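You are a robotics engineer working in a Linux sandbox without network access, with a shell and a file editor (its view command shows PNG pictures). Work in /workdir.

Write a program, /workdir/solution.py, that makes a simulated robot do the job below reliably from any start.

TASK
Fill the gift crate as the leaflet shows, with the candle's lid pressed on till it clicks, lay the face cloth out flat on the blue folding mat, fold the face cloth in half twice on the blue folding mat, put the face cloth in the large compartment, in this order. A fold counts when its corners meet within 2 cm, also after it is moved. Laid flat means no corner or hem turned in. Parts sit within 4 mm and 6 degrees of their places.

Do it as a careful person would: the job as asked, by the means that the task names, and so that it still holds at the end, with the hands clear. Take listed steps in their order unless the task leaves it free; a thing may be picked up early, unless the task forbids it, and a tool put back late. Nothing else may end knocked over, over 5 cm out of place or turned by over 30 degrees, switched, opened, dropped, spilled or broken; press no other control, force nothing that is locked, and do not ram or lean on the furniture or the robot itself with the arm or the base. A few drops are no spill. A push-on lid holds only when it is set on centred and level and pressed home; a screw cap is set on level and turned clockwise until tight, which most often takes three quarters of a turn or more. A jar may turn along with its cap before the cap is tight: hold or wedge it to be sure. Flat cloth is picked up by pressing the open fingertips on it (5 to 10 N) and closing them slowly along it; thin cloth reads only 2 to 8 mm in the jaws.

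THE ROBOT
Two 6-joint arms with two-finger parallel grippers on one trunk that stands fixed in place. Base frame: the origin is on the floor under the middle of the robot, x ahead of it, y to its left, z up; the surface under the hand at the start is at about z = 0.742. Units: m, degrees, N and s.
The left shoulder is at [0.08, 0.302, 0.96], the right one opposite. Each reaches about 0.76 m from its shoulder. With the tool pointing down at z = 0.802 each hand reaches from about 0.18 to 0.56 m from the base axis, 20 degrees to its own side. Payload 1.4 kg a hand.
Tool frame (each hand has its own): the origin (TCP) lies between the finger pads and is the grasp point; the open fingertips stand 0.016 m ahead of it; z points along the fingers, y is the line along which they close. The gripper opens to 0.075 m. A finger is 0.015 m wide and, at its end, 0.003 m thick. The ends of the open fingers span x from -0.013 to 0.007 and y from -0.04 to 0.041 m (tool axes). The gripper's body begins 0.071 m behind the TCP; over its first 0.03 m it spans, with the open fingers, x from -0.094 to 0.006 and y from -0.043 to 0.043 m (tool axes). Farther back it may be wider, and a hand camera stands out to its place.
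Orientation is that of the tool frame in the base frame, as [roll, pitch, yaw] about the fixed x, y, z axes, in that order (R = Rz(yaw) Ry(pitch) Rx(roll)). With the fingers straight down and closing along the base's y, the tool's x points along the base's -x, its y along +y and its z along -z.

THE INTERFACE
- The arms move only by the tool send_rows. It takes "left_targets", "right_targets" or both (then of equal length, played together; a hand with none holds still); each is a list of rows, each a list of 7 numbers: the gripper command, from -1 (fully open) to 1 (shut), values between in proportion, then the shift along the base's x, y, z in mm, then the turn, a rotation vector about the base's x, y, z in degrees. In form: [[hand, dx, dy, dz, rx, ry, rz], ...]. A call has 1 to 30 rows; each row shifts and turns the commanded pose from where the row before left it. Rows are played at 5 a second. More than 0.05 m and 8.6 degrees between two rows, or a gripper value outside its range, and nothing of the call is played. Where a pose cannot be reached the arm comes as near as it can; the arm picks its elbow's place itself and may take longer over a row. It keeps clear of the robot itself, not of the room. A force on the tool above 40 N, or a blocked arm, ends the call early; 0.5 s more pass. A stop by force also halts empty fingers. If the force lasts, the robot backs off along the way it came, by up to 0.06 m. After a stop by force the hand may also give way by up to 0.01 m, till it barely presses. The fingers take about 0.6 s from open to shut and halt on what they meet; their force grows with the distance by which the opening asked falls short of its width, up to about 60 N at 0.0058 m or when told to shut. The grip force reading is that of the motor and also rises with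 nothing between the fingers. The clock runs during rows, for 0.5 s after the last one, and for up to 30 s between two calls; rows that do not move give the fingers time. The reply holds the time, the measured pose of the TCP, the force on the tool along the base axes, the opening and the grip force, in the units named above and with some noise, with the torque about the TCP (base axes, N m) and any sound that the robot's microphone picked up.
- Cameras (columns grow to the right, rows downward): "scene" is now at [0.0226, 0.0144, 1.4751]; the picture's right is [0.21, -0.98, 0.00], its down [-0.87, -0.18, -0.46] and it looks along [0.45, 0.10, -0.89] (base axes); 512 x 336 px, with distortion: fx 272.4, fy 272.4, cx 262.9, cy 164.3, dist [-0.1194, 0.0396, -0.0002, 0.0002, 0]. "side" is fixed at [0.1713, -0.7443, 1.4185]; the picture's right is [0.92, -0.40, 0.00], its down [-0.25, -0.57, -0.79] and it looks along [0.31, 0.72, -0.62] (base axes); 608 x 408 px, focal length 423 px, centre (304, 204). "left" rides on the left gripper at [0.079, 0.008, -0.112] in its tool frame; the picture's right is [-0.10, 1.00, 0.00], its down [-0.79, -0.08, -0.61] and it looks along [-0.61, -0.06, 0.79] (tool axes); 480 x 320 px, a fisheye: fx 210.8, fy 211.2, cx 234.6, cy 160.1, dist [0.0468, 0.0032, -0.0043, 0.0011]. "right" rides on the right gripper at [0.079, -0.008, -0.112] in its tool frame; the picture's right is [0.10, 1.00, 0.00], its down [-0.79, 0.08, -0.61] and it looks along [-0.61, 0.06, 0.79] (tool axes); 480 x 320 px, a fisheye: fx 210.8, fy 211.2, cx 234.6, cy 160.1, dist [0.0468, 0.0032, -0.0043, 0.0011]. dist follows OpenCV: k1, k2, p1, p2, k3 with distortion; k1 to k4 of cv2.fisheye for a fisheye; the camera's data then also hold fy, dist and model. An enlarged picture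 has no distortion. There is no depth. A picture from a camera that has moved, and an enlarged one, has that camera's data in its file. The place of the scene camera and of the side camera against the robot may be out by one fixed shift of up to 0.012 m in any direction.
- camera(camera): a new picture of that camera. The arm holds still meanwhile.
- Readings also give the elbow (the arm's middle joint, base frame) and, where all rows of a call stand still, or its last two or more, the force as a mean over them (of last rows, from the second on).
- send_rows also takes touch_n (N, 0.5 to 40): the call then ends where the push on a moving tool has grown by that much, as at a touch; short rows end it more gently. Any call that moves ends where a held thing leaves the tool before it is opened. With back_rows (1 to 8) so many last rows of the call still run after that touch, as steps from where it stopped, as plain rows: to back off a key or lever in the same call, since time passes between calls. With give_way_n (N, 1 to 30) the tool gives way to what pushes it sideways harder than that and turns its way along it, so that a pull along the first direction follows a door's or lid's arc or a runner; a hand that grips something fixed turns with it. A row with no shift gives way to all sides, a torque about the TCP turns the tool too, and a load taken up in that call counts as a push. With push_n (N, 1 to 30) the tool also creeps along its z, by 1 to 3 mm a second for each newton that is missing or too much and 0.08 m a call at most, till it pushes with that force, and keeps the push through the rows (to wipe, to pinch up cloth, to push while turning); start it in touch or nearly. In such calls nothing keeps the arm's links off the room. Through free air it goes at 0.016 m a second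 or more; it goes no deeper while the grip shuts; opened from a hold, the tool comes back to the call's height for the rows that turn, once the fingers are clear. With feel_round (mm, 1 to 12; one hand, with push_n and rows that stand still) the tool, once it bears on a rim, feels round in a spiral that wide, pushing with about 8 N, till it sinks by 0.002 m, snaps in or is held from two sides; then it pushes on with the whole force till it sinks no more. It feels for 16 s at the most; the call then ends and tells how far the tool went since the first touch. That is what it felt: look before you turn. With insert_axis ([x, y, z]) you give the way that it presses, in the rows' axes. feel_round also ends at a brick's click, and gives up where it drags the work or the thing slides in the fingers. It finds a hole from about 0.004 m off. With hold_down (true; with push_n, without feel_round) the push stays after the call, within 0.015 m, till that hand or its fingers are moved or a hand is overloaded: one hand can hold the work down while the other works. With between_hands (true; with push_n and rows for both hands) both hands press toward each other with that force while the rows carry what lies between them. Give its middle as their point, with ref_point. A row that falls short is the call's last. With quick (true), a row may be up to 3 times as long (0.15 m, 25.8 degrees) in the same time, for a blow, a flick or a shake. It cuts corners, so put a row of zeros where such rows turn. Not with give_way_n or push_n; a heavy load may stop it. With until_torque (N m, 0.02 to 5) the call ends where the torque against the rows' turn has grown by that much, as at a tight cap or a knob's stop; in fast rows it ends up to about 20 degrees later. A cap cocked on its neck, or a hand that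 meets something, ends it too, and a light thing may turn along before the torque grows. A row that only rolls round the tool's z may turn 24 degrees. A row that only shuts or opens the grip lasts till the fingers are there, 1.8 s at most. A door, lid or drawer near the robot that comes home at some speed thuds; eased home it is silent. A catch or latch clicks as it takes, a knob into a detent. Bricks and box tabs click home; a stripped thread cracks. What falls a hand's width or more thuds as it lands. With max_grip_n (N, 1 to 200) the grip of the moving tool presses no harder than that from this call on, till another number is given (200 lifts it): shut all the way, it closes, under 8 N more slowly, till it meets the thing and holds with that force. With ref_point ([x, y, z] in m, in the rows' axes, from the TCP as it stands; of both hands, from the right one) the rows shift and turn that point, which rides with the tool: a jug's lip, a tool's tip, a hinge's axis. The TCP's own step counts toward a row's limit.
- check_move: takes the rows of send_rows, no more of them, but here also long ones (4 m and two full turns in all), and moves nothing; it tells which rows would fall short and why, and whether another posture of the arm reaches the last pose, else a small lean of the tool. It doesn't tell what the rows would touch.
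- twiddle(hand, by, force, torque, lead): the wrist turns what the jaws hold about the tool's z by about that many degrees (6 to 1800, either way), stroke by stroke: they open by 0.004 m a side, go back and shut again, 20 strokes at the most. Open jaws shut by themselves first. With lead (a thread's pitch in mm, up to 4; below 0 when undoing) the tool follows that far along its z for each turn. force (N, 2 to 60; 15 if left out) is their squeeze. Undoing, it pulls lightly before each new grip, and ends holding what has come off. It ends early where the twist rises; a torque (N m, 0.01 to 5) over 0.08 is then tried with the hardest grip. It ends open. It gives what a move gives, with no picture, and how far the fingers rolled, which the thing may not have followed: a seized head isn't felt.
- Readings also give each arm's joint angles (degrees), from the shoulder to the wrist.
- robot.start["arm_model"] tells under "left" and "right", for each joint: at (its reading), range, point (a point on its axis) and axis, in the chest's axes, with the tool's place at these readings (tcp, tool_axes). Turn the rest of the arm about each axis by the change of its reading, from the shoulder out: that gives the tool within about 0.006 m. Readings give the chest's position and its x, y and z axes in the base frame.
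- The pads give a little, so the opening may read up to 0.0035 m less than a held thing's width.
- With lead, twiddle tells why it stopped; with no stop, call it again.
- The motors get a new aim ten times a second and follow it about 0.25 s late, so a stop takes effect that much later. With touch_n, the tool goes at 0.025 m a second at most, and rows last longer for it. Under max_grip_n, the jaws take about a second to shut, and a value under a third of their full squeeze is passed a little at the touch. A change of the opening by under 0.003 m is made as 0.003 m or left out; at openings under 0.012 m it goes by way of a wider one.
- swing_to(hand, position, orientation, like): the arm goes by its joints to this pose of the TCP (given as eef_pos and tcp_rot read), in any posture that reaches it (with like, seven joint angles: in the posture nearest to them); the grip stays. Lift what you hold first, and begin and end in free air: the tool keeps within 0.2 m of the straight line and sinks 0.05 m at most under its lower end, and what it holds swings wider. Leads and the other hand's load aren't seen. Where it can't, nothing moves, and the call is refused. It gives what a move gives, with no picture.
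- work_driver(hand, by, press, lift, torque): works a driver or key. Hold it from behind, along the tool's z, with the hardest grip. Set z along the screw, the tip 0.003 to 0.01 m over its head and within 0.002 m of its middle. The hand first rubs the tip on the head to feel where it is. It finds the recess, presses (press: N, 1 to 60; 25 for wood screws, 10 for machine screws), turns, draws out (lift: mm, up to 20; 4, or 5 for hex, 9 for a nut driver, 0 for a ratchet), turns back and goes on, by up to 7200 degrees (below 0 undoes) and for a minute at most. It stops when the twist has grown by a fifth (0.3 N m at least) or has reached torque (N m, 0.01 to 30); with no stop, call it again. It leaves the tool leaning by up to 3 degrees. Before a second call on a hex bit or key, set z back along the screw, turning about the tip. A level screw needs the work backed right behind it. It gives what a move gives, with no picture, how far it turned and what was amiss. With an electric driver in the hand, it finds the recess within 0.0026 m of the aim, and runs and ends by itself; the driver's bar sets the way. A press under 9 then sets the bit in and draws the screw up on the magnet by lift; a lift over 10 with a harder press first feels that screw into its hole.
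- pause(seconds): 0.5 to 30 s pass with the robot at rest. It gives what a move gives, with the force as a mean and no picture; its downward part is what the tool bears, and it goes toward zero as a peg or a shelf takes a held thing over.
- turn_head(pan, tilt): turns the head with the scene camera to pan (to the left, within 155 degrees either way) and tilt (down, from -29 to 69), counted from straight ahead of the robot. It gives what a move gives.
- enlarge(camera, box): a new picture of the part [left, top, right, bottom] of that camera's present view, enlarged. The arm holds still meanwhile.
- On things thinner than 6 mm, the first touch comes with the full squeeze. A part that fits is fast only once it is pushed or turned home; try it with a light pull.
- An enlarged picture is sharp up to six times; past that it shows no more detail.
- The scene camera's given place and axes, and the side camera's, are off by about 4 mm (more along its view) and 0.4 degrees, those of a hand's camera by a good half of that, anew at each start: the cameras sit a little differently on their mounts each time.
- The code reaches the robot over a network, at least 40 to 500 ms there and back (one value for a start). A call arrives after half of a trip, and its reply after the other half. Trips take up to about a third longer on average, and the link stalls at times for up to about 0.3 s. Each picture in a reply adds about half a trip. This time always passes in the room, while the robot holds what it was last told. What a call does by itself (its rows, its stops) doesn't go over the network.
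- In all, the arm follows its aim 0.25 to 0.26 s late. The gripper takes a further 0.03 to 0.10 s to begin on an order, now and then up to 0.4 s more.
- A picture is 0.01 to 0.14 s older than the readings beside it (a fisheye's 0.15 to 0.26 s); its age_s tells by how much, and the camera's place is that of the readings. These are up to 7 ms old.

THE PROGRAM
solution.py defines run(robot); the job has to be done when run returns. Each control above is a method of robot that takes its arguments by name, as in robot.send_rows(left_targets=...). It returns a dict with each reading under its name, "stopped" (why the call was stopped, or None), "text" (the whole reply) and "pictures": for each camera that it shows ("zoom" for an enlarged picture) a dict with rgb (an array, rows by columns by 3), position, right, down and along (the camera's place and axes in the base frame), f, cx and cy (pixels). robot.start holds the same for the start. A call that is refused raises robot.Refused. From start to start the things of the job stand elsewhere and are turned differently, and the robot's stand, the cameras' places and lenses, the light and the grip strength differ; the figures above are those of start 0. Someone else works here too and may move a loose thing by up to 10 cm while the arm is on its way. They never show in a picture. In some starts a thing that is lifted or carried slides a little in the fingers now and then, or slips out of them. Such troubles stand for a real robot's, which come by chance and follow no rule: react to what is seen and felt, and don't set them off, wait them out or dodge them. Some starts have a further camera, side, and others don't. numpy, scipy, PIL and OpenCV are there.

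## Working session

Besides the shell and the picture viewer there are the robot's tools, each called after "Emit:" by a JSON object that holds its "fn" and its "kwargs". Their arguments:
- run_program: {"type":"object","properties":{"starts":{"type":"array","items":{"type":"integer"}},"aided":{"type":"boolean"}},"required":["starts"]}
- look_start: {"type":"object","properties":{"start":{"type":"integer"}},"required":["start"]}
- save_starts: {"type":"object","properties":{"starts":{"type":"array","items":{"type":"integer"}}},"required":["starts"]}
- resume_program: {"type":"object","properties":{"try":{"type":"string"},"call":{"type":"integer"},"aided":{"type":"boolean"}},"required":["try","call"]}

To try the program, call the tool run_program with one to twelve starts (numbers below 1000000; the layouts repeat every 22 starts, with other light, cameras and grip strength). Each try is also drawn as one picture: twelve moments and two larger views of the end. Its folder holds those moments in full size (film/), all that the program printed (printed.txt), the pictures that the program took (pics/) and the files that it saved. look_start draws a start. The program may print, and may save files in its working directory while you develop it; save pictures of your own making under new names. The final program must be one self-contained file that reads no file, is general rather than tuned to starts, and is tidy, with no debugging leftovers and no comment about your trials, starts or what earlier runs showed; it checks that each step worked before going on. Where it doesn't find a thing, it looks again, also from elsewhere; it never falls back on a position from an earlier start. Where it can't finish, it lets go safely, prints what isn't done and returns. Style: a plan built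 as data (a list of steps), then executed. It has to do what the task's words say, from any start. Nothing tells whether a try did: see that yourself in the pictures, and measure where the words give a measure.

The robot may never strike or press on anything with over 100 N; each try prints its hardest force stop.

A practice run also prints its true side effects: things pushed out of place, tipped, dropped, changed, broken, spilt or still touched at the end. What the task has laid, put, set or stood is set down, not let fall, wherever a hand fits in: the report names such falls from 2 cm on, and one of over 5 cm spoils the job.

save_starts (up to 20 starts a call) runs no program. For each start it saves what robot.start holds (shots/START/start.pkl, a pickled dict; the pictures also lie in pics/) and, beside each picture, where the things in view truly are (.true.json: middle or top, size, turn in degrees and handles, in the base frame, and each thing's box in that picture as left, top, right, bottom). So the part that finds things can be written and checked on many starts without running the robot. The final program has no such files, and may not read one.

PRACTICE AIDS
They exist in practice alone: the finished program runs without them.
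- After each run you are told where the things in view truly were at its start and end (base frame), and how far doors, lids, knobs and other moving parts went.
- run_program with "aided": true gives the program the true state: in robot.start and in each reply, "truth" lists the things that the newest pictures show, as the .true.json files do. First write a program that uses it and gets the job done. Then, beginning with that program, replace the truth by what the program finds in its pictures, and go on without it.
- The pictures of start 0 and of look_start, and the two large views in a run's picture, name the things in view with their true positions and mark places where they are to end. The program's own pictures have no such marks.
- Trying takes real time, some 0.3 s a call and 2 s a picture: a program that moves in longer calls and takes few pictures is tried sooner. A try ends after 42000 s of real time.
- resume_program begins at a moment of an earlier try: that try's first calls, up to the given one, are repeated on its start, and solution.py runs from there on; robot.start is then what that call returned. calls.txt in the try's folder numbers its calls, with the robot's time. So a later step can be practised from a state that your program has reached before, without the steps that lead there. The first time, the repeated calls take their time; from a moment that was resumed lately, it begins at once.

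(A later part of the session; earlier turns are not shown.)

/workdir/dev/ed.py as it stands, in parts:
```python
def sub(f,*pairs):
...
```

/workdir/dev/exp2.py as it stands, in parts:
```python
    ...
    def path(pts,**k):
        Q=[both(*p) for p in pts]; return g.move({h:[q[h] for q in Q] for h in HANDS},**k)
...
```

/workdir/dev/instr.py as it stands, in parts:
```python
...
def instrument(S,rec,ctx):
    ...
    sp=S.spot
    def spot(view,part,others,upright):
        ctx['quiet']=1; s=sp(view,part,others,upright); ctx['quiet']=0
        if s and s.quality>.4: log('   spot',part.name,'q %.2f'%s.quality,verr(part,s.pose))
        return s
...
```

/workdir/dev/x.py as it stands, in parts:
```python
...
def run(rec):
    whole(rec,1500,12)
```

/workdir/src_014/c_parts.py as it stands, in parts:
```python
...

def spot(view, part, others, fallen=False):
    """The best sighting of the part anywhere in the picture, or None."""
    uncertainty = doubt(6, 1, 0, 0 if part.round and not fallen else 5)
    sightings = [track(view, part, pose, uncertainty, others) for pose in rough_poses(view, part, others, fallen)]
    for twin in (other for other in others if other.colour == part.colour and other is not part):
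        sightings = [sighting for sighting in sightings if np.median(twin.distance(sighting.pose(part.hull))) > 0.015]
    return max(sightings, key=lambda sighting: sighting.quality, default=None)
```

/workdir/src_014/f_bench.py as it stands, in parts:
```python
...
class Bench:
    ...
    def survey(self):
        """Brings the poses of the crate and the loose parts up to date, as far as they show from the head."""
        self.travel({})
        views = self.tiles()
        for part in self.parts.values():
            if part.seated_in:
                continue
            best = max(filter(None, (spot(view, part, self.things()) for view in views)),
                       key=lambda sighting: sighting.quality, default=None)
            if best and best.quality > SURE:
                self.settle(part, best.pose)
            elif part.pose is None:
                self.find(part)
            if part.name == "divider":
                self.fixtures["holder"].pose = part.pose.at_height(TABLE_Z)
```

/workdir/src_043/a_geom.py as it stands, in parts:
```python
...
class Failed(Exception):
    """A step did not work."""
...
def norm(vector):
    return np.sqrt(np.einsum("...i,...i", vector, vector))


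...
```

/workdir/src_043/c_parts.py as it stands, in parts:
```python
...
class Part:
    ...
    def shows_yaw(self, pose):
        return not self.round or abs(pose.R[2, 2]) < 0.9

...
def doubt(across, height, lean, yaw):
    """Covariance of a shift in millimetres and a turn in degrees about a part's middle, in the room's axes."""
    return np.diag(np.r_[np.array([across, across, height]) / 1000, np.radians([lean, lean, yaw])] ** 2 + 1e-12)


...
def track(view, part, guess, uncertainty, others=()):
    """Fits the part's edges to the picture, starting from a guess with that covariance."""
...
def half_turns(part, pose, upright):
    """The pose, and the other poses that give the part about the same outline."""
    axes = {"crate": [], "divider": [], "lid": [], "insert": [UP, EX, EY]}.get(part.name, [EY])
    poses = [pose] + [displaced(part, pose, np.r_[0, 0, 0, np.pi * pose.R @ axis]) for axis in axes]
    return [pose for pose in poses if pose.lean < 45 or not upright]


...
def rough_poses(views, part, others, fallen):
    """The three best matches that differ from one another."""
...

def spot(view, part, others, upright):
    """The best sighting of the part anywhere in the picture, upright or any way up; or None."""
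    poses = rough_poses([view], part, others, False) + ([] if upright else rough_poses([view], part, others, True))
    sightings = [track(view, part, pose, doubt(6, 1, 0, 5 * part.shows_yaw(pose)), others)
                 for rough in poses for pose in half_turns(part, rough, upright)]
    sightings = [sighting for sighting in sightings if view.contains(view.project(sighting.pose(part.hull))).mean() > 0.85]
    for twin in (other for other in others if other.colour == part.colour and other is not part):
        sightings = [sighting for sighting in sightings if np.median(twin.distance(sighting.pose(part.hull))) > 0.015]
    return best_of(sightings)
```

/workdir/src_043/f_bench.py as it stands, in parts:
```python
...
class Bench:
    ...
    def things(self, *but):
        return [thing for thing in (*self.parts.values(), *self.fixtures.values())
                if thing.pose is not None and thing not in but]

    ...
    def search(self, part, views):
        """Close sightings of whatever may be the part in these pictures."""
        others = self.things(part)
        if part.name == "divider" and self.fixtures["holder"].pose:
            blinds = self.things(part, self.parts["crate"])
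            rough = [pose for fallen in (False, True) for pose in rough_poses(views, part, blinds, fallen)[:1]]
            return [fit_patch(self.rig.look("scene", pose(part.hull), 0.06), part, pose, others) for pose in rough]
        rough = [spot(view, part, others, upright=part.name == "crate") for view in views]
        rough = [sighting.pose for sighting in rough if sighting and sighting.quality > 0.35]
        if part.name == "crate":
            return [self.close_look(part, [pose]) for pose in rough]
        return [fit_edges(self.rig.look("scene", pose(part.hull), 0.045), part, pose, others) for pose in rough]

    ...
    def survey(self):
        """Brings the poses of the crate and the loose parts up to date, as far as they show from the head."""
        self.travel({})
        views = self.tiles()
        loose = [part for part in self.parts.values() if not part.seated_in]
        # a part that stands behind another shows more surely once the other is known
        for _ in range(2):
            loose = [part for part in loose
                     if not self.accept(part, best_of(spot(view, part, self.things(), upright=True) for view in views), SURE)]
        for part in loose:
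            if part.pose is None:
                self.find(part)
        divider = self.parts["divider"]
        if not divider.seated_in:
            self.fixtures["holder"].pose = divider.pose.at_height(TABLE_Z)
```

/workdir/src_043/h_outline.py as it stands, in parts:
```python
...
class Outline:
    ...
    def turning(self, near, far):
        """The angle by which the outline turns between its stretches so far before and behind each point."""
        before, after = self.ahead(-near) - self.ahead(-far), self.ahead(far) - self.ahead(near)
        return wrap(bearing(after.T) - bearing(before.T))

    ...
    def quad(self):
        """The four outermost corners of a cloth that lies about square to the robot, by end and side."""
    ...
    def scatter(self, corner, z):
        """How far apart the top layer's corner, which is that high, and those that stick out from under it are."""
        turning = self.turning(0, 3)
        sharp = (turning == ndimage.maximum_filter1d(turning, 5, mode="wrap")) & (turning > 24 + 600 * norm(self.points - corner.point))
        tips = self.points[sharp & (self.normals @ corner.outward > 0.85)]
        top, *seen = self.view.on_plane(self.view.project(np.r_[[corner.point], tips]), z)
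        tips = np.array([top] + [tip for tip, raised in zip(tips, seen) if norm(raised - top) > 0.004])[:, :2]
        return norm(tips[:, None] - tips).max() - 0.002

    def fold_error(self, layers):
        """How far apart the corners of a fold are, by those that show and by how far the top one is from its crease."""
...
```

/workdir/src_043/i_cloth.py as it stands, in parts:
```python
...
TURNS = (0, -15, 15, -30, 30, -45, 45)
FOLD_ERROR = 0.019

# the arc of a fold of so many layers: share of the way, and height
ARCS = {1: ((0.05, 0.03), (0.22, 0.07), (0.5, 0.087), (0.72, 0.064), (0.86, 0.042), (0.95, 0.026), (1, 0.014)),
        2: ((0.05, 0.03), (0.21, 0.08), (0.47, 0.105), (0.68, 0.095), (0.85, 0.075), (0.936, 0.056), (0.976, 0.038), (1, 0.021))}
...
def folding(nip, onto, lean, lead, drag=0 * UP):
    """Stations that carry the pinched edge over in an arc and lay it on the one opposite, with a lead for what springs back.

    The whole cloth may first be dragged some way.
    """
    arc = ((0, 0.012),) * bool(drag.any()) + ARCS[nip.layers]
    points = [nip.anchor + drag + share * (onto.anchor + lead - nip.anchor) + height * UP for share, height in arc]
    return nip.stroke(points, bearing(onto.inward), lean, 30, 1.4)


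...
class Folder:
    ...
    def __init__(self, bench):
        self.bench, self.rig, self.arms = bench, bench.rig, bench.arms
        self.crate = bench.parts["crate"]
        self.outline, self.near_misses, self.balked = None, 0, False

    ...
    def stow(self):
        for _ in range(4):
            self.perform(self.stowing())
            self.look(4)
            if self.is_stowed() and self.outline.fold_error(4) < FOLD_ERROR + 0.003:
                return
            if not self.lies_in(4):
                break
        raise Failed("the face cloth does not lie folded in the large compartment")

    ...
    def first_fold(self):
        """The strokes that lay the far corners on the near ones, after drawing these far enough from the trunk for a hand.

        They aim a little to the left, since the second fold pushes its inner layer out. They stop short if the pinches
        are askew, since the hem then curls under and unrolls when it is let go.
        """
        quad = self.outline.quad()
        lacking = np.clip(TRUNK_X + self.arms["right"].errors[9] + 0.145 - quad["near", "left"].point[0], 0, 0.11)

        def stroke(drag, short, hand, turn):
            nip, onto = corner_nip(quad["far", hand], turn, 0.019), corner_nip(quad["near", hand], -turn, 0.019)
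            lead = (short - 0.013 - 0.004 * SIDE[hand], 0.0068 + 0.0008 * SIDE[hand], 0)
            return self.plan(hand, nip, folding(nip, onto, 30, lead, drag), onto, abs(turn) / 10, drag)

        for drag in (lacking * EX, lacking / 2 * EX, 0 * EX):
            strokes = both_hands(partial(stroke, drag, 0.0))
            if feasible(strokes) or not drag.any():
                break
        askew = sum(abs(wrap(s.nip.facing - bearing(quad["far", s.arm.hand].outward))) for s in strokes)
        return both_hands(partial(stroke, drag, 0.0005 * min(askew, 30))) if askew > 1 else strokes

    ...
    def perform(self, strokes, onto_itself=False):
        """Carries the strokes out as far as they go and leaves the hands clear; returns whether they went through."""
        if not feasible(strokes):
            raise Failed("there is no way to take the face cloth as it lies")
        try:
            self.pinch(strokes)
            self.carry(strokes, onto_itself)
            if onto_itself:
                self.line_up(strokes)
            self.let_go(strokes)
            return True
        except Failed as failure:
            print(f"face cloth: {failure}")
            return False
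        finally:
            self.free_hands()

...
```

```bash
cd /workdir && sed -n 18,30p dev/instr.py && python3 - <<'EOF'
import sys; sys.path.insert(0,'dev')
from ed import sub
sub('src/c_parts.py','''def spot(view, part, others, upright):
    """The best sighting of the part anywhere in the picture, upright or any way up; or None."""
    poses = rough_poses([view], part, others, False) + ([] if upright else rough_poses([view], part, others, True))
    sightings = [track(view, part, pose, doubt(6, 1, 0, 5 * part.shows_yaw(pose)), others)
                 for rough in poses for pose in half_turns(part, rough, upright)]
''','''def spot(view, part, others, fallen=False):
    """The best sighting of the part anywhere in the picture, standing or lying; or None."""
    sightings = [track(view, part, pose, doubt(6, 1, 0, 5 * part.shows_yaw(pose)), others)
                 for rough in rough_poses([view], part, others, fallen) for pose in half_turns(part, rough, not fallen)]
''')
sub('src/f_bench.py','''        rough = [spot(view, part, others, upright=part.name == "crate") for view in views]
        rough = [sighting.pose for sighting in rough if sighting and sighting.quality > 0.35]
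''','''        rough = []
        for fallen in (False,) if part.name == "crate" else (False, True):
            spotted = sorted(filter(None, (spot(view, part, others, fallen) for view in views)), key=lambda sighting: -sighting.evidence)
            rough += [sighting.pose for sighting in spotted if sighting.quality > 0.35][:2]
''','spot(view, part, self.things(), upright=True)','spot(view, part, self.things())')
sub('src/h_outline.py','''        turning = self.turning(0, 3)
        sharp = (turning == ndimage.maximum_filter1d(turning, 5, mode="wrap")) & (turning > 24 + 600 * norm(self.points - corner.point))
        tips = self.points[sharp & (self.normals @ corner.outward > 0.85)]
''','''        turning, distances = self.turning(0, 3), norm(self.points - corner.point)
        sharp = (turning == ndimage.maximum_filter1d(turning, 5, mode="wrap")) & (turning > 24 + 600 * distances)
        tips = self.points[sharp & (distances < 0.045) & (self.normals @ corner.outward > 0.85)]
''')
sub('src/i_cloth.py','((0.05, 0.03), (0.22, 0.07), (0.5, 0.087), (0.72, 0.064), (0.86, 0.042), (0.95, 0.026), (1, 0.014))',
'((0.05, 0.03), (0.21, 0.07), (0.47, 0.087), (0.68, 0.064), (0.815, 0.042), (0.95, 0.026), (1, 0.014))',
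'''    The whole cloth may first be dragged some way.
    """
    arc = ((0, 0.012),) * bool''','''    The whole cloth may first be dragged some way, for which the hand goes a little farther.
    """
    arc = ((-0.045, 0.012),) * bool''',
'self.arms["right"].errors[9] + 0.145 - quad["near", "left"].point[0], 0, 0.11)','self.arms["right"].errors[9] + 0.133 - quad["near", "left"].point[0], 0, 0.1)',
'self.outline.fold_error(4) < FOLD_ERROR + 0.003:','self.outline.fold_error(4) < FOLD_ERROR + 0.001:')
EOF
sed -i 's/def spot(view,part,others,upright):/def spot(view,part,others,upright=False):/' dev/instr.py; cat dev/mockc.py | head -60
```

```text
            pickle.dump(dict(n=getattr(view,'n',None),cam=getattr(view,'cam',None),gains=getattr(view,'g',1),view=(view.pose.p,view.pose.R),part=part.name,guess=(guess.p,guess.R),unc=unc,pose=(s.pose.p,s.pose.R),q=s.quality,others={o.name:(o.pose.p,o.pose.R) for o in others if o.pose is not None}),tf); tf.flush()
        return s
    S.track=track
    sp=S.spot
    def spot(view,part,others,upright):
        ctx['quiet']=1; s=sp(view,part,others,upright); ctx['quiet']=0
        if s and s.quality>.4: log('   spot',part.name,'q %.2f'%s.quality,verr(part,s.pose))
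        return s
    S.spot=spot
    fp=S.fit_patch
    def fit_patch(view,part,*a):
        ctx['quiet']=1; s=fp(view,part,*a); ctx['quiet']=0; log('   patch q %.2f'%s.quality,verr(part,s.pose)); return s
    S.fit_patch=fit_patch
"""reach check of the cloth strokes for all layouts"""
from mock import *
def poly(S,P):
    o=S.Outline.__new__(S.Outline); P=np.array([S.at_height(p,.744) for p in P])
    o.points=np.concatenate([np.linspace(a,b,int(S.norm(b-a)*1000),endpoint=False) for a,b in zip(P,np.roll(P,-1,0))]); o.free=np.ones(len(o.points),bool); o.corners=o.find_corners(); o.middle=o.points.mean(0); o.openness=.5; return o
def desc(S,s):
    def att(T):
        y=T.R[:,1]*np.sign(s.poses[0].R[:,1]@-s.nip.inward); return '%d/%d/%d'%(S.bearing(y),np.degrees(np.arcsin(y[2])),np.degrees(np.arctan2(-T.R[2,0],-T.R[2,2])))
    return '%s %.1f %s>%s'%(s.arm.hand[0],s.cost,att(s.poses[0]),att(s.poses[-1])) if s.cost<np.inf else s.arm.hand[0]+' NO@%d'%(len(s.poses+s.after)-1)
def dryc(i,shift):
    S=load(); T=layout(i); m=Mock(S,i,0); b=S.Bench(m)
    for a in b.arms.values(): a.errors[9]=shift/1000; a.errors[3]=np.radians(shift/4.4)
    b.mat=mat=S.level(T['blue folding mat']['top']); b.parts['crate'].pose=S.level(mat([-.04*(i==13),-.295,-.002]))
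    k=S.Packer(b)
    for n in('divider','insert','lip balm','lotion','shower gel','candle','bath salts','lid'): b.parts[n].pose=k.goal(b.parts[n])
    b.fixtures['leaflet'].pose=S.level(b.mat([.26,0,0]))@S.Pose(R=S.about(S.EY,15))
    f=S.Folder(b); c=np.array(T['face cloth']['own_corners']); c[:,2]=.744; e=S.bearing(c[3]-c[2]); t=time.process_time()
    f.outline=types.SimpleNamespace(middle=np.array(T['face cloth']['centre']),openness=.3,corners=[S.Corner(c[2],S.direction(e+178),0),S.Corner(c[3],S.direction(e-40),0)])
    out=[f.by_two_corners(),f.by_one_corner(S.Nip)]
    r=lambda x0,x1,y0,y1:poly(S,mat([(x0,y0,0),(x1,y0,0),(x1,y1,0),(x0,y1,0)]))
    e=.15*max(0,mat.p[0]-.44); f.outline=r(-.135-e,.141-e,-.138,.138); f.outline.openness=.8; out+=[f.by_two_corners(),f.first_fold()]
    d=out[-1][0].drag[0]-e; print(round(d,3),end=' '); f.outline=r(-.14+d,d,-.139,.139); out.append(f.second_fold())
    f.outline=r(-.14+d,d,0,.139); out.append(f.stowing())
    if os.environ.get('ST'): out=out[-3:]
    if os.environ.get('REC'):
        out=out[-1:]; S.Outline.top=lambda o:o
        def lay(o,z): o.points[:,2]=z; o.corners=o.find_corners(); f.outline=o
        lay(r(-.144,-.005,-.139,.139),.75); out.append(f.by_top_corners(.05))
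        lay(r(-.144,-.005,0,.139),.758); out+=[f.by_one_corner(S.Ridge)]
        lay(r(-.105-.04*(i==13),.035-.04*(i==13),-.365,-.225),.761); out.append(f.by_one_corner(S.Ridge))
        print([(s.nip.edge-mat.p).round(2)[:2].tolist()+[round(float(s.poses[3].p[1]),2)] for o in out[-2:] for s in o])
        y=mat.p[1]/2-.126; f.outline=poly(S,[np.array(p)+(mat.p[0]-.38,0,0) for p in((.33,y,0),(.40,y+.26,0),(.33,y+.385,0),(.26,y+.26,0))]); out.append(f.by_diagonal())
        y=mat.p[1]+.05; lay(poly(S,[np.array(p)+(mat.p[0]-.38,0,0) for p in((.29,y-.195,0),(.485,y,0),(.29,y+.195,0))]),.75); out.append(f.by_tip())
    def gap(s):
        if s.cost==np.inf: return ''
        P=[s.poses[0].raised(.07)]+s.poses+s.after+[s.after[-1].raised(.035)]; P=S.stack([a.toward(c,u) for a,c in zip(P,P[1:]) for u in np.linspace(0,1,15)])
        c,rad,op=S.HAND_BALLS[s.arm.hand]; g=S.gaps_to([p for p in b.parts.values()],P(c+.03*op),rad)[:,c[:,2]<-.025].min(1)
        Q=P[int(g.argmin())](c+.03*op); k=c[:,2]<-.025; th=min(b.parts.values(),key=lambda t:(t.distance(Q)-rad)[k].min()); ball=c[k][(th.distance(Q)-rad)[k].argmin()]
        return ' [%d@%.1f %s %s %s]'%(1000*g.min(),g.argmin()/15-1,th.name[:6],(ball*1000).round().astype(int).tolist(),desc(S,s)[6:]) if g.min()<.012 else ''
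    if os.environ.get('GAP'): print(i,mat.p[:2],' | '.join(', '.join('%s %.1f'%(s.arm.hand[0],s.cost)+gap(s) for s in o or[]) for o in out),'%.0fs'%(time.process_time()-t)); return
    print(i,mat.p[:2],' | '.join(', '.join(desc(S,s) for s in o or[])+(' g%d'%(1000*S.hand_gap(o)) if len(o)==2 and S.feasible(o) else '') for o in out),'%.0fs'%(time.process_time()-t))
if __name__=='__main__':
    for i in map(int,sys.argv[2:]) if sys.argv[2:] else range(22): dryc(i,float(sys.argv[1]))
```

```bash
cd /workdir && python3 - <<'EOF'
import sys; sys.path.insert(0,'dev')
from ed import sub
sub('src/i_cloth.py','FOLD_ERROR = 0.019\n','FOLD_ERROR = 0.019\nMOST_STROKES = 80\n',
'self.outline, self.near_misses, self.balked = None, 0, False','self.outline, self.near_misses, self.balked, self.strokes_made = None, 0, False, 0',
'''            raise Failed("there is no way to take the face cloth as it lies")
''','''            raise Failed("there is no way to take the face cloth as it lies")
        self.strokes_made += 1
        if self.strokes_made > MOST_STROKES:
            raise Failed("the face cloth has been taken up too often")
''')
EOF
sed 's/whole(rec,1500,12)/whole(rec,300,5,CLOTH)/' dev/x_whole.py > dev/x.py; tail -3 dev/x.py; cat solution.py; cd dev && ST=1 timeout 500 python3 mockc.py 0 0 3 1 13
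```

```text
@trial
def run(rec):
    whole(rec,300,5,CLOTH)
import sys; sys.path.insert(0,'/workdir/dev')
from x import run
0.056 0 [0.38  0.065] l 1.9 48/-8/25>-35/20/2, r 1.8 -45/-8/17>35/20/10 g75 | l 0.6 -99/-14/17>-95/39/17 | r 0.5 144/-14/32>134/0/17 15s
0.006 3 [0.43  0.115] l 2.2 50/-8/25>-24/10/2, r 1.6 -54/-8/25>35/20/10 g102 | l 0.5 -99/-14/17>-90/39/17 | r 0.5 144/-14/39>134/0/25 13s
-0.006 1 [ 0.48  -0.085] l 1.2 50/-8/40>-34/29/10, r 2.5 -54/-8/25>25/20/2 g117 | r 1.7 -99/-14/32>-80/29/32 | r 0.5 138/-14/25>132/-8/17 9s
-0.014 13 [ 0.53  -0.085] l 1.7 54/-8/47>-25/29/10, r 5.2 -59/-8/32>30/29/-4 g103 | r 1.8 -99/-14/32>-75/29/32 | r 0.5 135/-14/25>132/-8/17 9s
```

Emit:
{"fn": "run_program", "kwargs": {"starts": [550,551,552,553,556,557,559,560,563,564,566,571], "aided": true}}

```text
start 550: the program ran to its end; ended at 196 s after 104 calls; force stops 0; side effects: none; picture: runs/044_start550/film.png
truly, at the start (base frame, m): crate divider middle [0.47, -0.42, 0.771], turned -6.0 degrees; cork insert middle [0.565, -0.241, 0.753], turned -93.0 degrees; shower gel bottle middle [0.505, 0.464, 0.781], turned 76.0 degrees; lotion bottle middle [0.594, 0.139, 0.781], turned 96.0 degrees; lip balm stick middle [0.532, 0.416, 0.774], turned -127.0 degrees; bath salts jar middle [0.447, 0.369, 0.771], turned -123.0 degrees; travel candle middle [0.525, 0.34, 0.762], turned -117.0 degrees; candle lid middle [0.573, 0.076, 0.746], turned -23.0 degrees; face cloth middle [0.268, 0.43, 0.761], its own corners [[0.309, 0.496, 0.746], [0.219, 0.451, 0.743], [0.213, 0.299, 0.743], [0.375, 0.462, 0.745]], 34% lying open; blue folding mat top [0.38, 0.065, 0.742], turned -90.0 degrees; large compartment top [0.345, -0.23, 0.745], turned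 -90.0 degrees; gift crate middle [0.38, -0.23, 0.763], turned -90.0 degrees
truly, at the end (base frame, m): crate divider middle [0.47, -0.42, 0.771], turned -6.0 degrees; cork insert middle [0.565, -0.241, 0.753], turned -93.0 degrees; shower gel bottle middle [0.505, 0.464, 0.781], turned 76.0 degrees; lotion bottle middle [0.595, 0.139, 0.781], turned 95.0 degrees; lip balm stick middle [0.532, 0.416, 0.774], turned -127.0 degrees; bath salts jar middle [0.447, 0.369, 0.771], turned -123.0 degrees; travel candle middle [0.525, 0.34, 0.762], turned -117.0 degrees; candle lid middle [0.609, 0.078, 0.746], turned -25.0 degrees; face cloth middle [0.347, -0.237, 0.759], its own corners [[0.307, -0.169, 0.749], [0.304, -0.165, 0.769], [0.295, -0.16, 0.756], [0.299, -0.156, 0.749]], 26% lying open; blue folding mat top [0.38, 0.065, 0.742], turned -90.0 degrees; large compartment top [0.345, -0.23, 0.745], turned -90.0 degrees; divider holder middle [0.47, -0.42, 0.748], turned -6.0 degrees; gift crate middle [0.38, -0.23, 0.763], turned -90.0 degrees

start 551: the program ran to its end; ended at 176 s after 88 calls; force stops 0; side effects: none; picture: runs/044_start551/film.png
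truly, at the start (base frame, m): crate divider middle [0.518, -0.563, 0.771], turned -19.0 degrees; cork insert middle [0.735, -0.475, 0.753], turned -21.0 degrees; shower gel bottle middle [0.674, 0.194, 0.781], turned 164.0 degrees; lotion bottle middle [0.609, 0.199, 0.781], turned 159.0 degrees; lip balm stick middle [0.59, 0.278, 0.774], turned 96.0 degrees; bath salts jar middle [0.764, 0.165, 0.771], turned 20.0 degrees; travel candle middle [0.686, -0.052, 0.762], turned -70.0 degrees; candle lid middle [0.553, 0.367, 0.746], turned -74.0 degrees; face cloth middle [0.386, 0.28, 0.762], its own corners [[0.428, 0.344, 0.748], [0.336, 0.302, 0.743], [0.338, 0.146, 0.743], [0.487, 0.314, 0.745]], 33% lying open; blue folding mat top [0.48, -0.085, 0.742], turned -90.0 degrees; large compartment top [0.445, -0.38, 0.745], turned -90.0 degrees; gift crate middle [0.48, -0.38, 0.763], turned -90.0 degrees
truly, at the end (base frame, m): crate divider middle [0.518, -0.563, 0.771], turned -19.0 degrees; cork insert middle [0.735, -0.475, 0.753], turned -21.0 degrees; shower gel bottle middle [0.674, 0.194, 0.781], turned 164.0 degrees; lotion bottle middle [0.609, 0.199, 0.781], turned 159.0 degrees; lip balm stick middle [0.59, 0.278, 0.774], turned 96.0 degrees; bath salts jar middle [0.764, 0.165, 0.771], turned 20.0 degrees; travel candle middle [0.686, -0.052, 0.762], turned -70.0 degrees; candle lid middle [0.553, 0.367, 0.746], turned -74.0 degrees; face cloth middle [0.449, -0.37, 0.758], its own corners [[0.391, -0.303, 0.749], [0.4, -0.305, 0.772], [0.393, -0.295, 0.759], [0.388, -0.298, 0.752]], 26% lying open; blue folding mat top [0.48, -0.085, 0.742], turned -90.0 degrees; large compartment top [0.445, -0.38, 0.745], turned -90.0 degrees; gift crate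 middle [0.48, -0.38, 0.763], turned -90.0 degrees; divider holder middle [0.518, -0.563, 0.748], turned -19.0 degrees; red ribbon spool middle [0.49, 0.845, 0.77], turned -90.0 degrees

start 552: the program ran to its end; ended at 200 s after 103 calls; force stops 0; side effects: none; picture: runs/044_start552/film.png
truly, at the start (base frame, m): crate divider middle [0.449, -0.425, 0.771], turned 16.0 degrees; cork insert middle [0.763, -0.239, 0.753], turned -32.0 degrees; shower gel bottle middle [0.683, 0.18, 0.781], turned -94.0 degrees; lotion bottle middle [0.539, 0.352, 0.781], turned -173.0 degrees; lip balm stick middle [0.556, 0.415, 0.774], turned 67.0 degrees; bath salts jar middle [0.701, 0.359, 0.771], turned -90.0 degrees; travel candle middle [0.635, 0.474, 0.762], turned -21.0 degrees; candle lid middle [0.501, 0.478, 0.746], turned -23.0 degrees; face cloth middle [0.382, 0.375, 0.761], its own corners [[0.411, 0.445, 0.748], [0.327, 0.389, 0.743], [0.354, 0.234, 0.745], [0.475, 0.428, 0.744]], 33% lying open; blue folding mat top [0.48, 0.065, 0.742], turned -90.0 degrees; large compartment top [0.445, -0.23, 0.745], turned -90.0 degrees; gift crate middle [0.48, -0.23, 0.763], turned -90.0 degrees
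truly, at the end (base frame, m): crate divider middle [0.449, -0.425, 0.771], turned 16.0 degrees; cork insert middle [0.763, -0.239, 0.753], turned -32.0 degrees; shower gel bottle middle [0.683, 0.18, 0.781], turned -94.0 degrees; lotion bottle middle [0.539, 0.352, 0.781], turned -173.0 degrees; lip balm stick middle [0.556, 0.415, 0.774], turned 67.0 degrees; bath salts jar middle [0.701, 0.359, 0.771], turned -90.0 degrees; travel candle middle [0.635, 0.474, 0.762], turned -21.0 degrees; candle lid middle [0.501, 0.478, 0.746], turned -23.0 degrees; face cloth middle [0.441, -0.23, 0.758], its own corners [[0.392, -0.154, 0.749], [0.396, -0.158, 0.769], [0.4, -0.149, 0.758], [0.398, -0.149, 0.751]], 26% lying open; blue folding mat top [0.48, 0.065, 0.742], turned -90.0 degrees; large compartment top [0.445, -0.23, 0.745], turned -90.0 degrees; divider holder middle [0.449, -0.425, 0.748], turned 16.0 degrees; gift crate middle [0.48, -0.23, 0.763], turned -90.0 degrees

start 553: the program ran to its end; ended at 195 s after 105 calls; force stops 0; side effects: none; picture: runs/044_start553/film.png
truly, at the start (base frame, m): crate divider middle [0.36, -0.335, 0.771], turned 7.0 degrees; cork insert middle [0.632, -0.236, 0.753], turned -86.0 degrees; shower gel bottle middle [0.53, 0.546, 0.781], turned -115.0 degrees; lotion bottle middle [0.652, 0.186, 0.781], turned -167.0 degrees; lip balm stick middle [0.662, 0.047, 0.774], turned 157.0 degrees; bath salts jar middle [0.465, 0.551, 0.771], turned 179.0 degrees; travel candle middle [0.49, 0.371, 0.762], turned -37.0 degrees; candle lid middle [0.644, 0.48, 0.746], turned -135.0 degrees; face cloth middle [0.331, 0.354, 0.763], its own corners [[0.355, 0.427, 0.743], [0.283, 0.362, 0.743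], [0.308, 0.214, 0.745], [0.428, 0.409, 0.745]], 33% lying open; blue folding mat top [0.43, 0.115, 0.742], turned -90.0 degrees; large compartment top [0.395, -0.18, 0.745], turned -90.0 degrees; divider holder middle [0.36, -0.335, 0.748], turned 7.0 degrees; gift crate middle [0.43, -0.18, 0.763], turned -90.0 degrees
truly, at the end (base frame, m): crate divider middle [0.36, -0.335, 0.771], turned 7.0 degrees; cork insert middle [0.632, -0.236, 0.753], turned -86.0 degrees; shower gel bottle middle [0.53, 0.546, 0.781], turned -115.0 degrees; lotion bottle middle [0.652, 0.186, 0.781], turned -167.0 degrees; lip balm stick middle [0.662, 0.047, 0.774], turned 157.0 degrees; bath salts jar middle [0.465, 0.551, 0.771], turned 179.0 degrees; travel candle middle [0.49, 0.371, 0.762], turned -37.0 degrees; candle lid middle [0.644, 0.48, 0.746], turned -135.0 degrees; face cloth middle [0.384, -0.186, 0.758], its own corners [[0.346, -0.108, 0.749], [0.344, -0.108, 0.769], [0.345, -0.102, 0.758], [0.355, -0.102, 0.75]], 27% lying open; blue folding mat top [0.43, 0.115, 0.742], turned -90.0 degrees; large compartment top [0.395, -0.18, 0.745], turned -90.0 degrees; divider holder middle [0.36, -0.335, 0.748], turned 7.0 degrees; gift crate middle [0.43, -0.18, 0.763], turned -90.0 degrees

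start 556: the program ran to its end; ended at 301 s after 165 calls; force stops 0; side effects: none; picture: runs/044_start556/film.png
truly, at the start (base frame, m): crate divider middle [0.491, -0.414, 0.771], turned -17.0 degrees; cork insert middle [0.766, -0.209, 0.753], turned -171.0 degrees; shower gel bottle middle [0.643, 0.303, 0.781], turned -177.0 degrees; lotion bottle middle [0.716, 0.438, 0.781], turned -16.0 degrees; lip balm stick middle [0.533, 0.373, 0.774], turned -174.0 degrees; bath salts jar middle [0.697, 0.184, 0.771], turned -45.0 degrees; travel candle middle [0.556, 0.29, 0.762], turned -104.0 degrees; candle lid middle [0.702, 0.284, 0.746], turned -54.0 degrees; face cloth middle [0.365, 0.35, 0.763], its own corners [[0.411, 0.401, 0.743], [0.32, 0.369, 0.743], [0.309, 0.222, 0.743], [0.469, 0.378, 0.744]], 31% lying open; blue folding mat top [0.48, 0.065, 0.742], turned -90.0 degrees; large compartment top [0.445, -0.23, 0.745], turned -90.0 degrees; gift crate middle [0.48, -0.23, 0.763], turned -90.0 degrees
truly, at the end (base frame, m): crate divider middle [0.491, -0.414, 0.771], turned -17.0 degrees; cork insert middle [0.766, -0.209, 0.753], turned -171.0 degrees; shower gel bottle middle [0.643, 0.303, 0.781], turned -177.0 degrees; lotion bottle middle [0.716, 0.438, 0.781], turned -16.0 degrees; lip balm stick middle [0.533, 0.373, 0.774], turned -174.0 degrees; bath salts jar middle [0.697, 0.184, 0.771], turned -45.0 degrees; travel candle middle [0.556, 0.293, 0.762], turned -105.0 degrees; candle lid middle [0.702, 0.284, 0.746], turned -54.0 degrees; face cloth middle [0.501, 0.101, 0.75], its own corners [[0.393, 0.124, 0.745], [0.57, -0.08, 0.757], [0.367, 0.085, 0.746], [0.56, 0.272, 0.743]], 52% lying open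; blue folding mat top [0.48, 0.065, 0.742], turned -90.0 degrees; large compartment top [0.445, -0.23, 0.745], turned -90.0 degrees; gift crate middle [0.48, -0.23, 0.763], turned -90.0 degrees; leaflet middle [0.854, 0.068, 0.873], turned -87.0 degrees; divider holder middle [0.491, -0.414, 0.748], turned -17.0 degrees

start 557: the program ran to its end; ended at 151 s after 86 calls; force stops 0; side effects: none; picture: runs/044_start557/film.png
truly, at the start (base frame, m): crate divider middle [0.467, -0.516, 0.771], turned 16.0 degrees; cork insert middle [0.721, -0.439, 0.753], turned -53.0 degrees; shower gel bottle middle [0.657, 0.296, 0.781], turned 41.0 degrees; lotion bottle middle [0.585, 0.409, 0.781], turned 53.0 degrees; lip balm stick middle [0.567, 0.256, 0.774], turned -76.0 degrees; bath salts jar middle [0.603, 0.209, 0.771], turned 86.0 degrees; travel candle middle [0.696, 0.026, 0.762], turned -3.0 degrees; candle lid middle [0.526, 0.198, 0.746], turned 0.0 degrees; face cloth middle [0.367, 0.273, 0.762], its own corners [[0.399, 0.346, 0.743], [0.318, 0.29, 0.743], [0.327, 0.138, 0.743], [0.47, 0.311, 0.744]], 33% lying open; blue folding mat top [0.48, -0.035, 0.742], turned -90.0 degrees; large compartment top [0.445, -0.33, 0.745], turned -90.0 degrees; gift crate middle [0.48, -0.33, 0.763], turned -90.0 degrees
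truly, at the end (base frame, m): crate divider middle [0.467, -0.516, 0.771], turned 16.0 degrees; cork insert middle [0.721, -0.439, 0.753], turned -53.0 degrees; shower gel bottle middle [0.657, 0.296, 0.781], turned 41.0 degrees; lotion bottle middle [0.585, 0.409, 0.781], turned 53.0 degrees; lip balm stick middle [0.567, 0.256, 0.774], turned -76.0 degrees; bath salts jar middle [0.603, 0.209, 0.771], turned 86.0 degrees; travel candle middle [0.696, 0.026, 0.762], turned -3.0 degrees; candle lid middle [0.526, 0.198, 0.746], turned 0.0 degrees; face cloth middle [0.444, -0.329, 0.759], its own corners [[0.406, -0.26, 0.749], [0.393, -0.255, 0.766], [0.395, -0.252, 0.755], [0.4, -0.251, 0.749]], 26% lying open; blue folding mat top [0.48, -0.035, 0.742], turned -90.0 degrees; large compartment top [0.445, -0.33, 0.745], turned -90.0 degrees; divider holder middle [0.467, -0.516, 0.748], turned 16.0 degrees; gift crate middle [0.48, -0.33, 0.763], turned -90.0 degrees

start 559: the program ran to its end; ended at 162 s after 85 calls; force stops 0; side effects: none; picture: runs/044_start559/film.png
truly, at the start (base frame, m): crate divider middle [0.441, -0.428, 0.771], turned 5.0 degrees; cork insert middle [0.747, -0.381, 0.753], turned -156.0 degrees; shower gel bottle middle [0.566, 0.204, 0.781], turned -168.0 degrees; lotion bottle middle [0.656, 0.24, 0.781], turned 2.0 degrees; lip balm stick middle [0.513, 0.265, 0.774], turned 69.0 degrees; bath salts jar middle [0.589, 0.319, 0.771], turned -40.0 degrees; travel candle middle [0.424, 0.47, 0.762], turned 136.0 degrees; candle lid middle [0.688, 0.123, 0.746], turned -75.0 degrees; face cloth middle [0.386, 0.272, 0.761], its own corners [[0.414, 0.344, 0.748], [0.332, 0.286, 0.743], [0.359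, 0.132, 0.745], [0.481, 0.324, 0.745]], 34% lying open; blue folding mat top [0.48, 0.015, 0.742], turned -90.0 degrees; large compartment top [0.445, -0.28, 0.745], turned -90.0 degrees; gift crate middle [0.48, -0.28, 0.763], turned -90.0 degrees
truly, at the end (base frame, m): crate divider middle [0.441, -0.428, 0.771], turned 5.0 degrees; cork insert middle [0.747, -0.381, 0.753], turned -156.0 degrees; shower gel bottle middle [0.566, 0.204, 0.781], turned -168.0 degrees; lotion bottle middle [0.656, 0.24, 0.781], turned 2.0 degrees; lip balm stick middle [0.513, 0.265, 0.774], turned 69.0 degrees; bath salts jar middle [0.589, 0.319, 0.771], turned -40.0 degrees; travel candle middle [0.424, 0.47, 0.762], turned 136.0 degrees; candle lid middle [0.688, 0.123, 0.746], turned -75.0 degrees; face cloth middle [0.443, -0.284, 0.759], its own corners [[0.404, -0.215, 0.749], [0.406, -0.209, 0.767], [0.406, -0.201, 0.756], [0.399, -0.198, 0.749]], 27% lying open; blue folding mat top [0.48, 0.015, 0.742], turned -90.0 degrees; large compartment top [0.445, -0.28, 0.745], turned -90.0 degrees; divider holder middle [0.441, -0.428, 0.748], turned 5.0 degrees; gift crate middle [0.48, -0.28, 0.763], turned -90.0 degrees

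start 560: the program ran to its end; ended at 171 s after 92 calls; force stops 0; side effects: none; picture: runs/044_start560/film.png
truly, at the start (base frame, m): crate divider middle [0.47, -0.513, 0.771], turned -11.0 degrees; cork insert middle [0.757, -0.342, 0.753], turned -124.0 degrees; shower gel bottle middle [0.688, 0.084, 0.781], turned -81.0 degrees; lotion bottle middle [0.603, 0.291, 0.781], turned 101.0 degrees; lip balm stick middle [0.694, -0.013, 0.774], turned 128.0 degrees; bath salts jar middle [0.577, 0.389, 0.771], turned 108.0 degrees; travel candle middle [0.544, 0.177, 0.762], turned -53.0 degrees; candle lid middle [0.662, 0.281, 0.746], turned 7.0 degrees; face cloth middle [0.364, 0.276, 0.763], its own corners [[0.399, 0.346, 0.743], [0.321, 0.289, 0.743], [0.329, 0.142, 0.743], [0.469, 0.309, 0.745]], 32% lying open; blue folding mat top [0.48, -0.035, 0.742], turned -90.0 degrees; large compartment top [0.445, -0.33, 0.745], turned -90.0 degrees; gift crate middle [0.48, -0.33, 0.763], turned -90.0 degrees
truly, at the end (base frame, m): crate divider middle [0.47, -0.513, 0.771], turned -11.0 degrees; cork insert middle [0.757, -0.342, 0.753], turned -124.0 degrees; shower gel bottle middle [0.688, 0.084, 0.781], turned -81.0 degrees; lotion bottle middle [0.603, 0.291, 0.781], turned 101.0 degrees; lip balm stick middle [0.694, -0.013, 0.774], turned 128.0 degrees; bath salts jar middle [0.577, 0.389, 0.771], turned 108.0 degrees; travel candle middle [0.544, 0.177, 0.762], turned -53.0 degrees; candle lid middle [0.662, 0.281, 0.746], turned 7.0 degrees; face cloth middle [0.438, -0.333, 0.758], its own corners [[0.384, -0.26, 0.749], [0.387, -0.266, 0.77], [0.389, -0.253, 0.758], [0.387, -0.255, 0.753]], 27% lying open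; blue folding mat top [0.48, -0.035, 0.742], turned -90.0 degrees; large compartment top [0.445, -0.33, 0.745], turned -90.0 degrees; divider holder middle [0.47, -0.513, 0.748], turned -11.0 degrees; gift crate middle [0.48, -0.33, 0.763], turned -90.0 degrees

start 563: the program ran to its end; ended at 154 s after 90 calls; force stops 0; side effects: none; picture: runs/044_start563/film.png
truly, at the start (base frame, m): crate divider middle [0.524, -0.565, 0.771], turned -5.0 degrees; cork insert middle [0.786, -0.465, 0.753], turned -167.0 degrees; shower gel bottle middle [0.522, 0.387, 0.781], turned -131.0 degrees; lotion bottle middle [0.713, 0.278, 0.781], turned 52.0 degrees; lip balm stick middle [0.703, 0.21, 0.774], turned 68.0 degrees; bath salts jar middle [0.656, 0.131, 0.771], turned -142.0 degrees; travel candle middle [0.592, 0.277, 0.762], turned -68.0 degrees; candle lid middle [0.719, -0.077, 0.746], turned -7.0 degrees; face cloth middle [0.48, 0.156, 0.761], its own corners [[0.507, 0.229, 0.747], [0.427, 0.169, 0.743], [0.452, 0.016, 0.745], [0.577, 0.206, 0.747]], 34% lying open; blue folding mat top [0.53, -0.085, 0.742], turned -90.0 degrees; large compartment top [0.495, -0.38, 0.745], turned -90.0 degrees; gift crate middle [0.53, -0.38, 0.763], turned -90.0 degrees
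truly, at the end (base frame, m): crate divider middle [0.524, -0.565, 0.771], turned -5.0 degrees; cork insert middle [0.786, -0.465, 0.753], turned -167.0 degrees; shower gel bottle middle [0.522, 0.387, 0.781], turned -131.0 degrees; lotion bottle middle [0.713, 0.278, 0.781], turned 52.0 degrees; lip balm stick middle [0.703, 0.21, 0.774], turned 68.0 degrees; bath salts jar middle [0.656, 0.131, 0.771], turned -142.0 degrees; travel candle middle [0.592, 0.277, 0.762], turned -68.0 degrees; candle lid middle [0.719, -0.077, 0.746], turned -7.0 degrees; face cloth middle [0.498, -0.376, 0.759], its own corners [[0.448, -0.306, 0.749], [0.446, -0.31, 0.771], [0.448, -0.301, 0.758], [0.452, -0.298, 0.753]], 26% lying open; blue folding mat top [0.53, -0.085, 0.742], turned -90.0 degrees; large compartment top [0.495, -0.38, 0.745], turned -90.0 degrees; divider holder middle [0.524, -0.565, 0.748], turned -5.0 degrees; gift crate middle [0.53, -0.38, 0.763], turned -90.0 degrees; yellow ribbon spool middle [0.436, 0.845, 0.77], turned -90.0 degrees

start 564: the program ran to its end; ended at 161 s after 90 calls; force stops 0; side effects: none; picture: runs/044_start564/film.png
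truly, at the start (base frame, m): crate divider middle [0.392, -0.524, 0.771], turned 2.0 degrees; cork insert middle [0.672, -0.359, 0.753], turned -127.0 degrees; shower gel bottle middle [0.507, 0.294, 0.781], turned 132.0 degrees; lotion bottle middle [0.398, 0.392, 0.781], turned 53.0 degrees; lip balm stick middle [0.633, 0.007, 0.774], turned 132.0 degrees; bath salts jar middle [0.485, 0.393, 0.771], turned 82.0 degrees; travel candle middle [0.631, 0.369, 0.762], turned -114.0 degrees; candle lid middle [0.639, 0.213, 0.746], turned 31.0 degrees; face cloth middle [0.338, 0.249, 0.76], its own corners [[0.361, 0.32, 0.743], [0.282, 0.263, 0.743], [0.314, 0.106, 0.745], [0.436, 0.311, 0.744]], 36% lying open; blue folding mat top [0.43, -0.035, 0.742], turned -90.0 degrees; large compartment top [0.395, -0.33, 0.745], turned -90.0 degrees; gift crate middle [0.43, -0.33, 0.763], turned -90.0 degrees; divider holder middle [0.392, -0.524, 0.748], turned 2.0 degrees
truly, at the end (base frame, m): crate divider middle [0.392, -0.524, 0.771], turned 2.0 degrees; cork insert middle [0.672, -0.359, 0.753], turned -127.0 degrees; shower gel bottle middle [0.507, 0.294, 0.781], turned 132.0 degrees; lotion bottle middle [0.398, 0.392, 0.781], turned 53.0 degrees; lip balm stick middle [0.633, 0.007, 0.774], turned 132.0 degrees; bath salts jar middle [0.485, 0.393, 0.771], turned 82.0 degrees; travel candle middle [0.631, 0.369, 0.762], turned -114.0 degrees; candle lid middle [0.639, 0.213, 0.746], turned 31.0 degrees; face cloth middle [0.394, -0.326, 0.758], its own corners [[0.325, -0.272, 0.749], [0.323, -0.274, 0.766], [0.325, -0.26, 0.758], [0.328, -0.269, 0.754]], 26% lying open; blue folding mat top [0.43, -0.035, 0.742], turned -90.0 degrees; large compartment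 top [0.395, -0.33, 0.745], turned -90.0 degrees; divider holder middle [0.392, -0.524, 0.748], turned 2.0 degrees; gift crate middle [0.43, -0.33, 0.763], turned -90.0 degrees

start 566: the program ran to its end; ended at 178 s after 90 calls; force stops 0; side effects: none; picture: runs/044_start566/film.png
truly, at the start (base frame, m): crate divider middle [0.441, -0.536, 0.771], turned 16.0 degrees; cork insert middle [0.72, -0.48, 0.753], turned 91.0 degrees; shower gel bottle middle [0.628, 0.219, 0.781], turned 54.0 degrees; lotion bottle middle [0.685, 0.044, 0.781], turned 51.0 degrees; lip balm stick middle [0.568, 0.139, 0.774], turned 83.0 degrees; bath salts jar middle [0.55, 0.219, 0.771], turned 166.0 degrees; travel candle middle [0.668, 0.104, 0.762], turned -144.0 degrees; candle lid middle [0.722, 0.223, 0.746], turned 1.0 degrees; face cloth middle [0.352, 0.164, 0.761], its own corners [[0.389, 0.231, 0.747], [0.3, 0.182, 0.743], [0.311, 0.024, 0.744], [0.451, 0.208, 0.744]], 33% lying open; blue folding mat top [0.48, -0.085, 0.742], turned -90.0 degrees; large compartment top [0.445, -0.38, 0.745], turned -90.0 degrees; gift crate middle [0.48, -0.38, 0.763], turned -90.0 degrees; divider holder middle [0.441, -0.536, 0.748], turned 16.0 degrees
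truly, at the end (base frame, m): crate divider middle [0.441, -0.536, 0.771], turned 16.0 degrees; cork insert middle [0.72, -0.48, 0.753], turned 91.0 degrees; shower gel bottle middle [0.628, 0.219, 0.781], turned 54.0 degrees; lotion bottle middle [0.685, 0.044, 0.781], turned 51.0 degrees; lip balm stick middle [0.568, 0.139, 0.774], turned 83.0 degrees; bath salts jar middle [0.55, 0.219, 0.771], turned 166.0 degrees; travel candle middle [0.668, 0.104, 0.762], turned -144.0 degrees; candle lid middle [0.722, 0.223, 0.746], turned 1.0 degrees; face cloth middle [0.444, -0.373, 0.758], its own corners [[0.384, -0.304, 0.749], [0.39, -0.309, 0.77], [0.386, -0.302, 0.759], [0.39, -0.296, 0.751]], 27% lying open; blue folding mat top [0.48, -0.085, 0.742], turned -90.0 degrees; large compartment top [0.445, -0.38, 0.745], turned -90.0 degrees; divider holder middle [0.441, -0.536, 0.748], turned 16.0 degrees; gift crate middle [0.48, -0.38, 0.763], turned -90.0 degrees; yellow ribbon spool middle [0.386, 0.845, 0.77], turned -90.0 degrees; purple ribbon spool middle [0.438, 0.845, 0.77], turned -90.0 degrees

start 571: the program ran to its end; ended at 185 s after 87 calls; force stops 0; side effects: none; picture: runs/044_start571/film.png
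truly, at the start (base frame, m): crate divider middle [0.474, -0.491, 0.771], turned -22.0 degrees; cork insert middle [0.755, -0.397, 0.753], turned -78.0 degrees; shower gel bottle middle [0.549, 0.341, 0.781], turned 152.0 degrees; lotion bottle middle [0.511, 0.183, 0.781], turned 102.0 degrees; lip balm stick middle [0.535, 0.277, 0.774], turned 120.0 degrees; bath salts jar middle [0.662, -0.02, 0.772], turned 156.0 degrees; travel candle middle [0.612, 0.417, 0.762], turned -137.0 degrees; candle lid middle [0.625, 0.207, 0.746], turned -61.0 degrees; face cloth middle [0.368, 0.223, 0.762], its own corners [[0.378, 0.301, 0.748], [0.313, 0.224, 0.743], [0.368, 0.081, 0.745], [0.445, 0.296, 0.744]], 33% lying open; blue folding mat top [0.48, -0.035, 0.742], turned -90.0 degrees; large compartment top [0.445, -0.33, 0.745], turned -90.0 degrees; gift crate middle [0.48, -0.33, 0.763], turned -90.0 degrees
truly, at the end (base frame, m): crate divider middle [0.474, -0.491, 0.771], turned -22.0 degrees; cork insert middle [0.755, -0.397, 0.753], turned -78.0 degrees; shower gel bottle middle [0.549, 0.341, 0.781], turned 152.0 degrees; lotion bottle middle [0.511, 0.183, 0.781], turned 102.0 degrees; lip balm stick middle [0.535, 0.277, 0.774], turned 120.0 degrees; bath salts jar middle [0.662, -0.02, 0.772], turned 156.0 degrees; travel candle middle [0.612, 0.417, 0.762], turned -137.0 degrees; candle lid middle [0.625, 0.207, 0.746], turned -61.0 degrees; face cloth middle [0.436, -0.333, 0.758], its own corners [[0.381, -0.265, 0.749], [0.378, -0.266, 0.764], [0.384, -0.256, 0.754], [0.388, -0.26, 0.75]], 27% lying open; blue folding mat top [0.48, -0.035, 0.742], turned -90.0 degrees; large compartment top [0.445, -0.33, 0.745], turned -90.0 degrees; divider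 holder middle [0.474, -0.491, 0.748], turned -22.0 degrees; gift crate middle [0.48, -0.33, 0.763], turned -90.0 degrees
```

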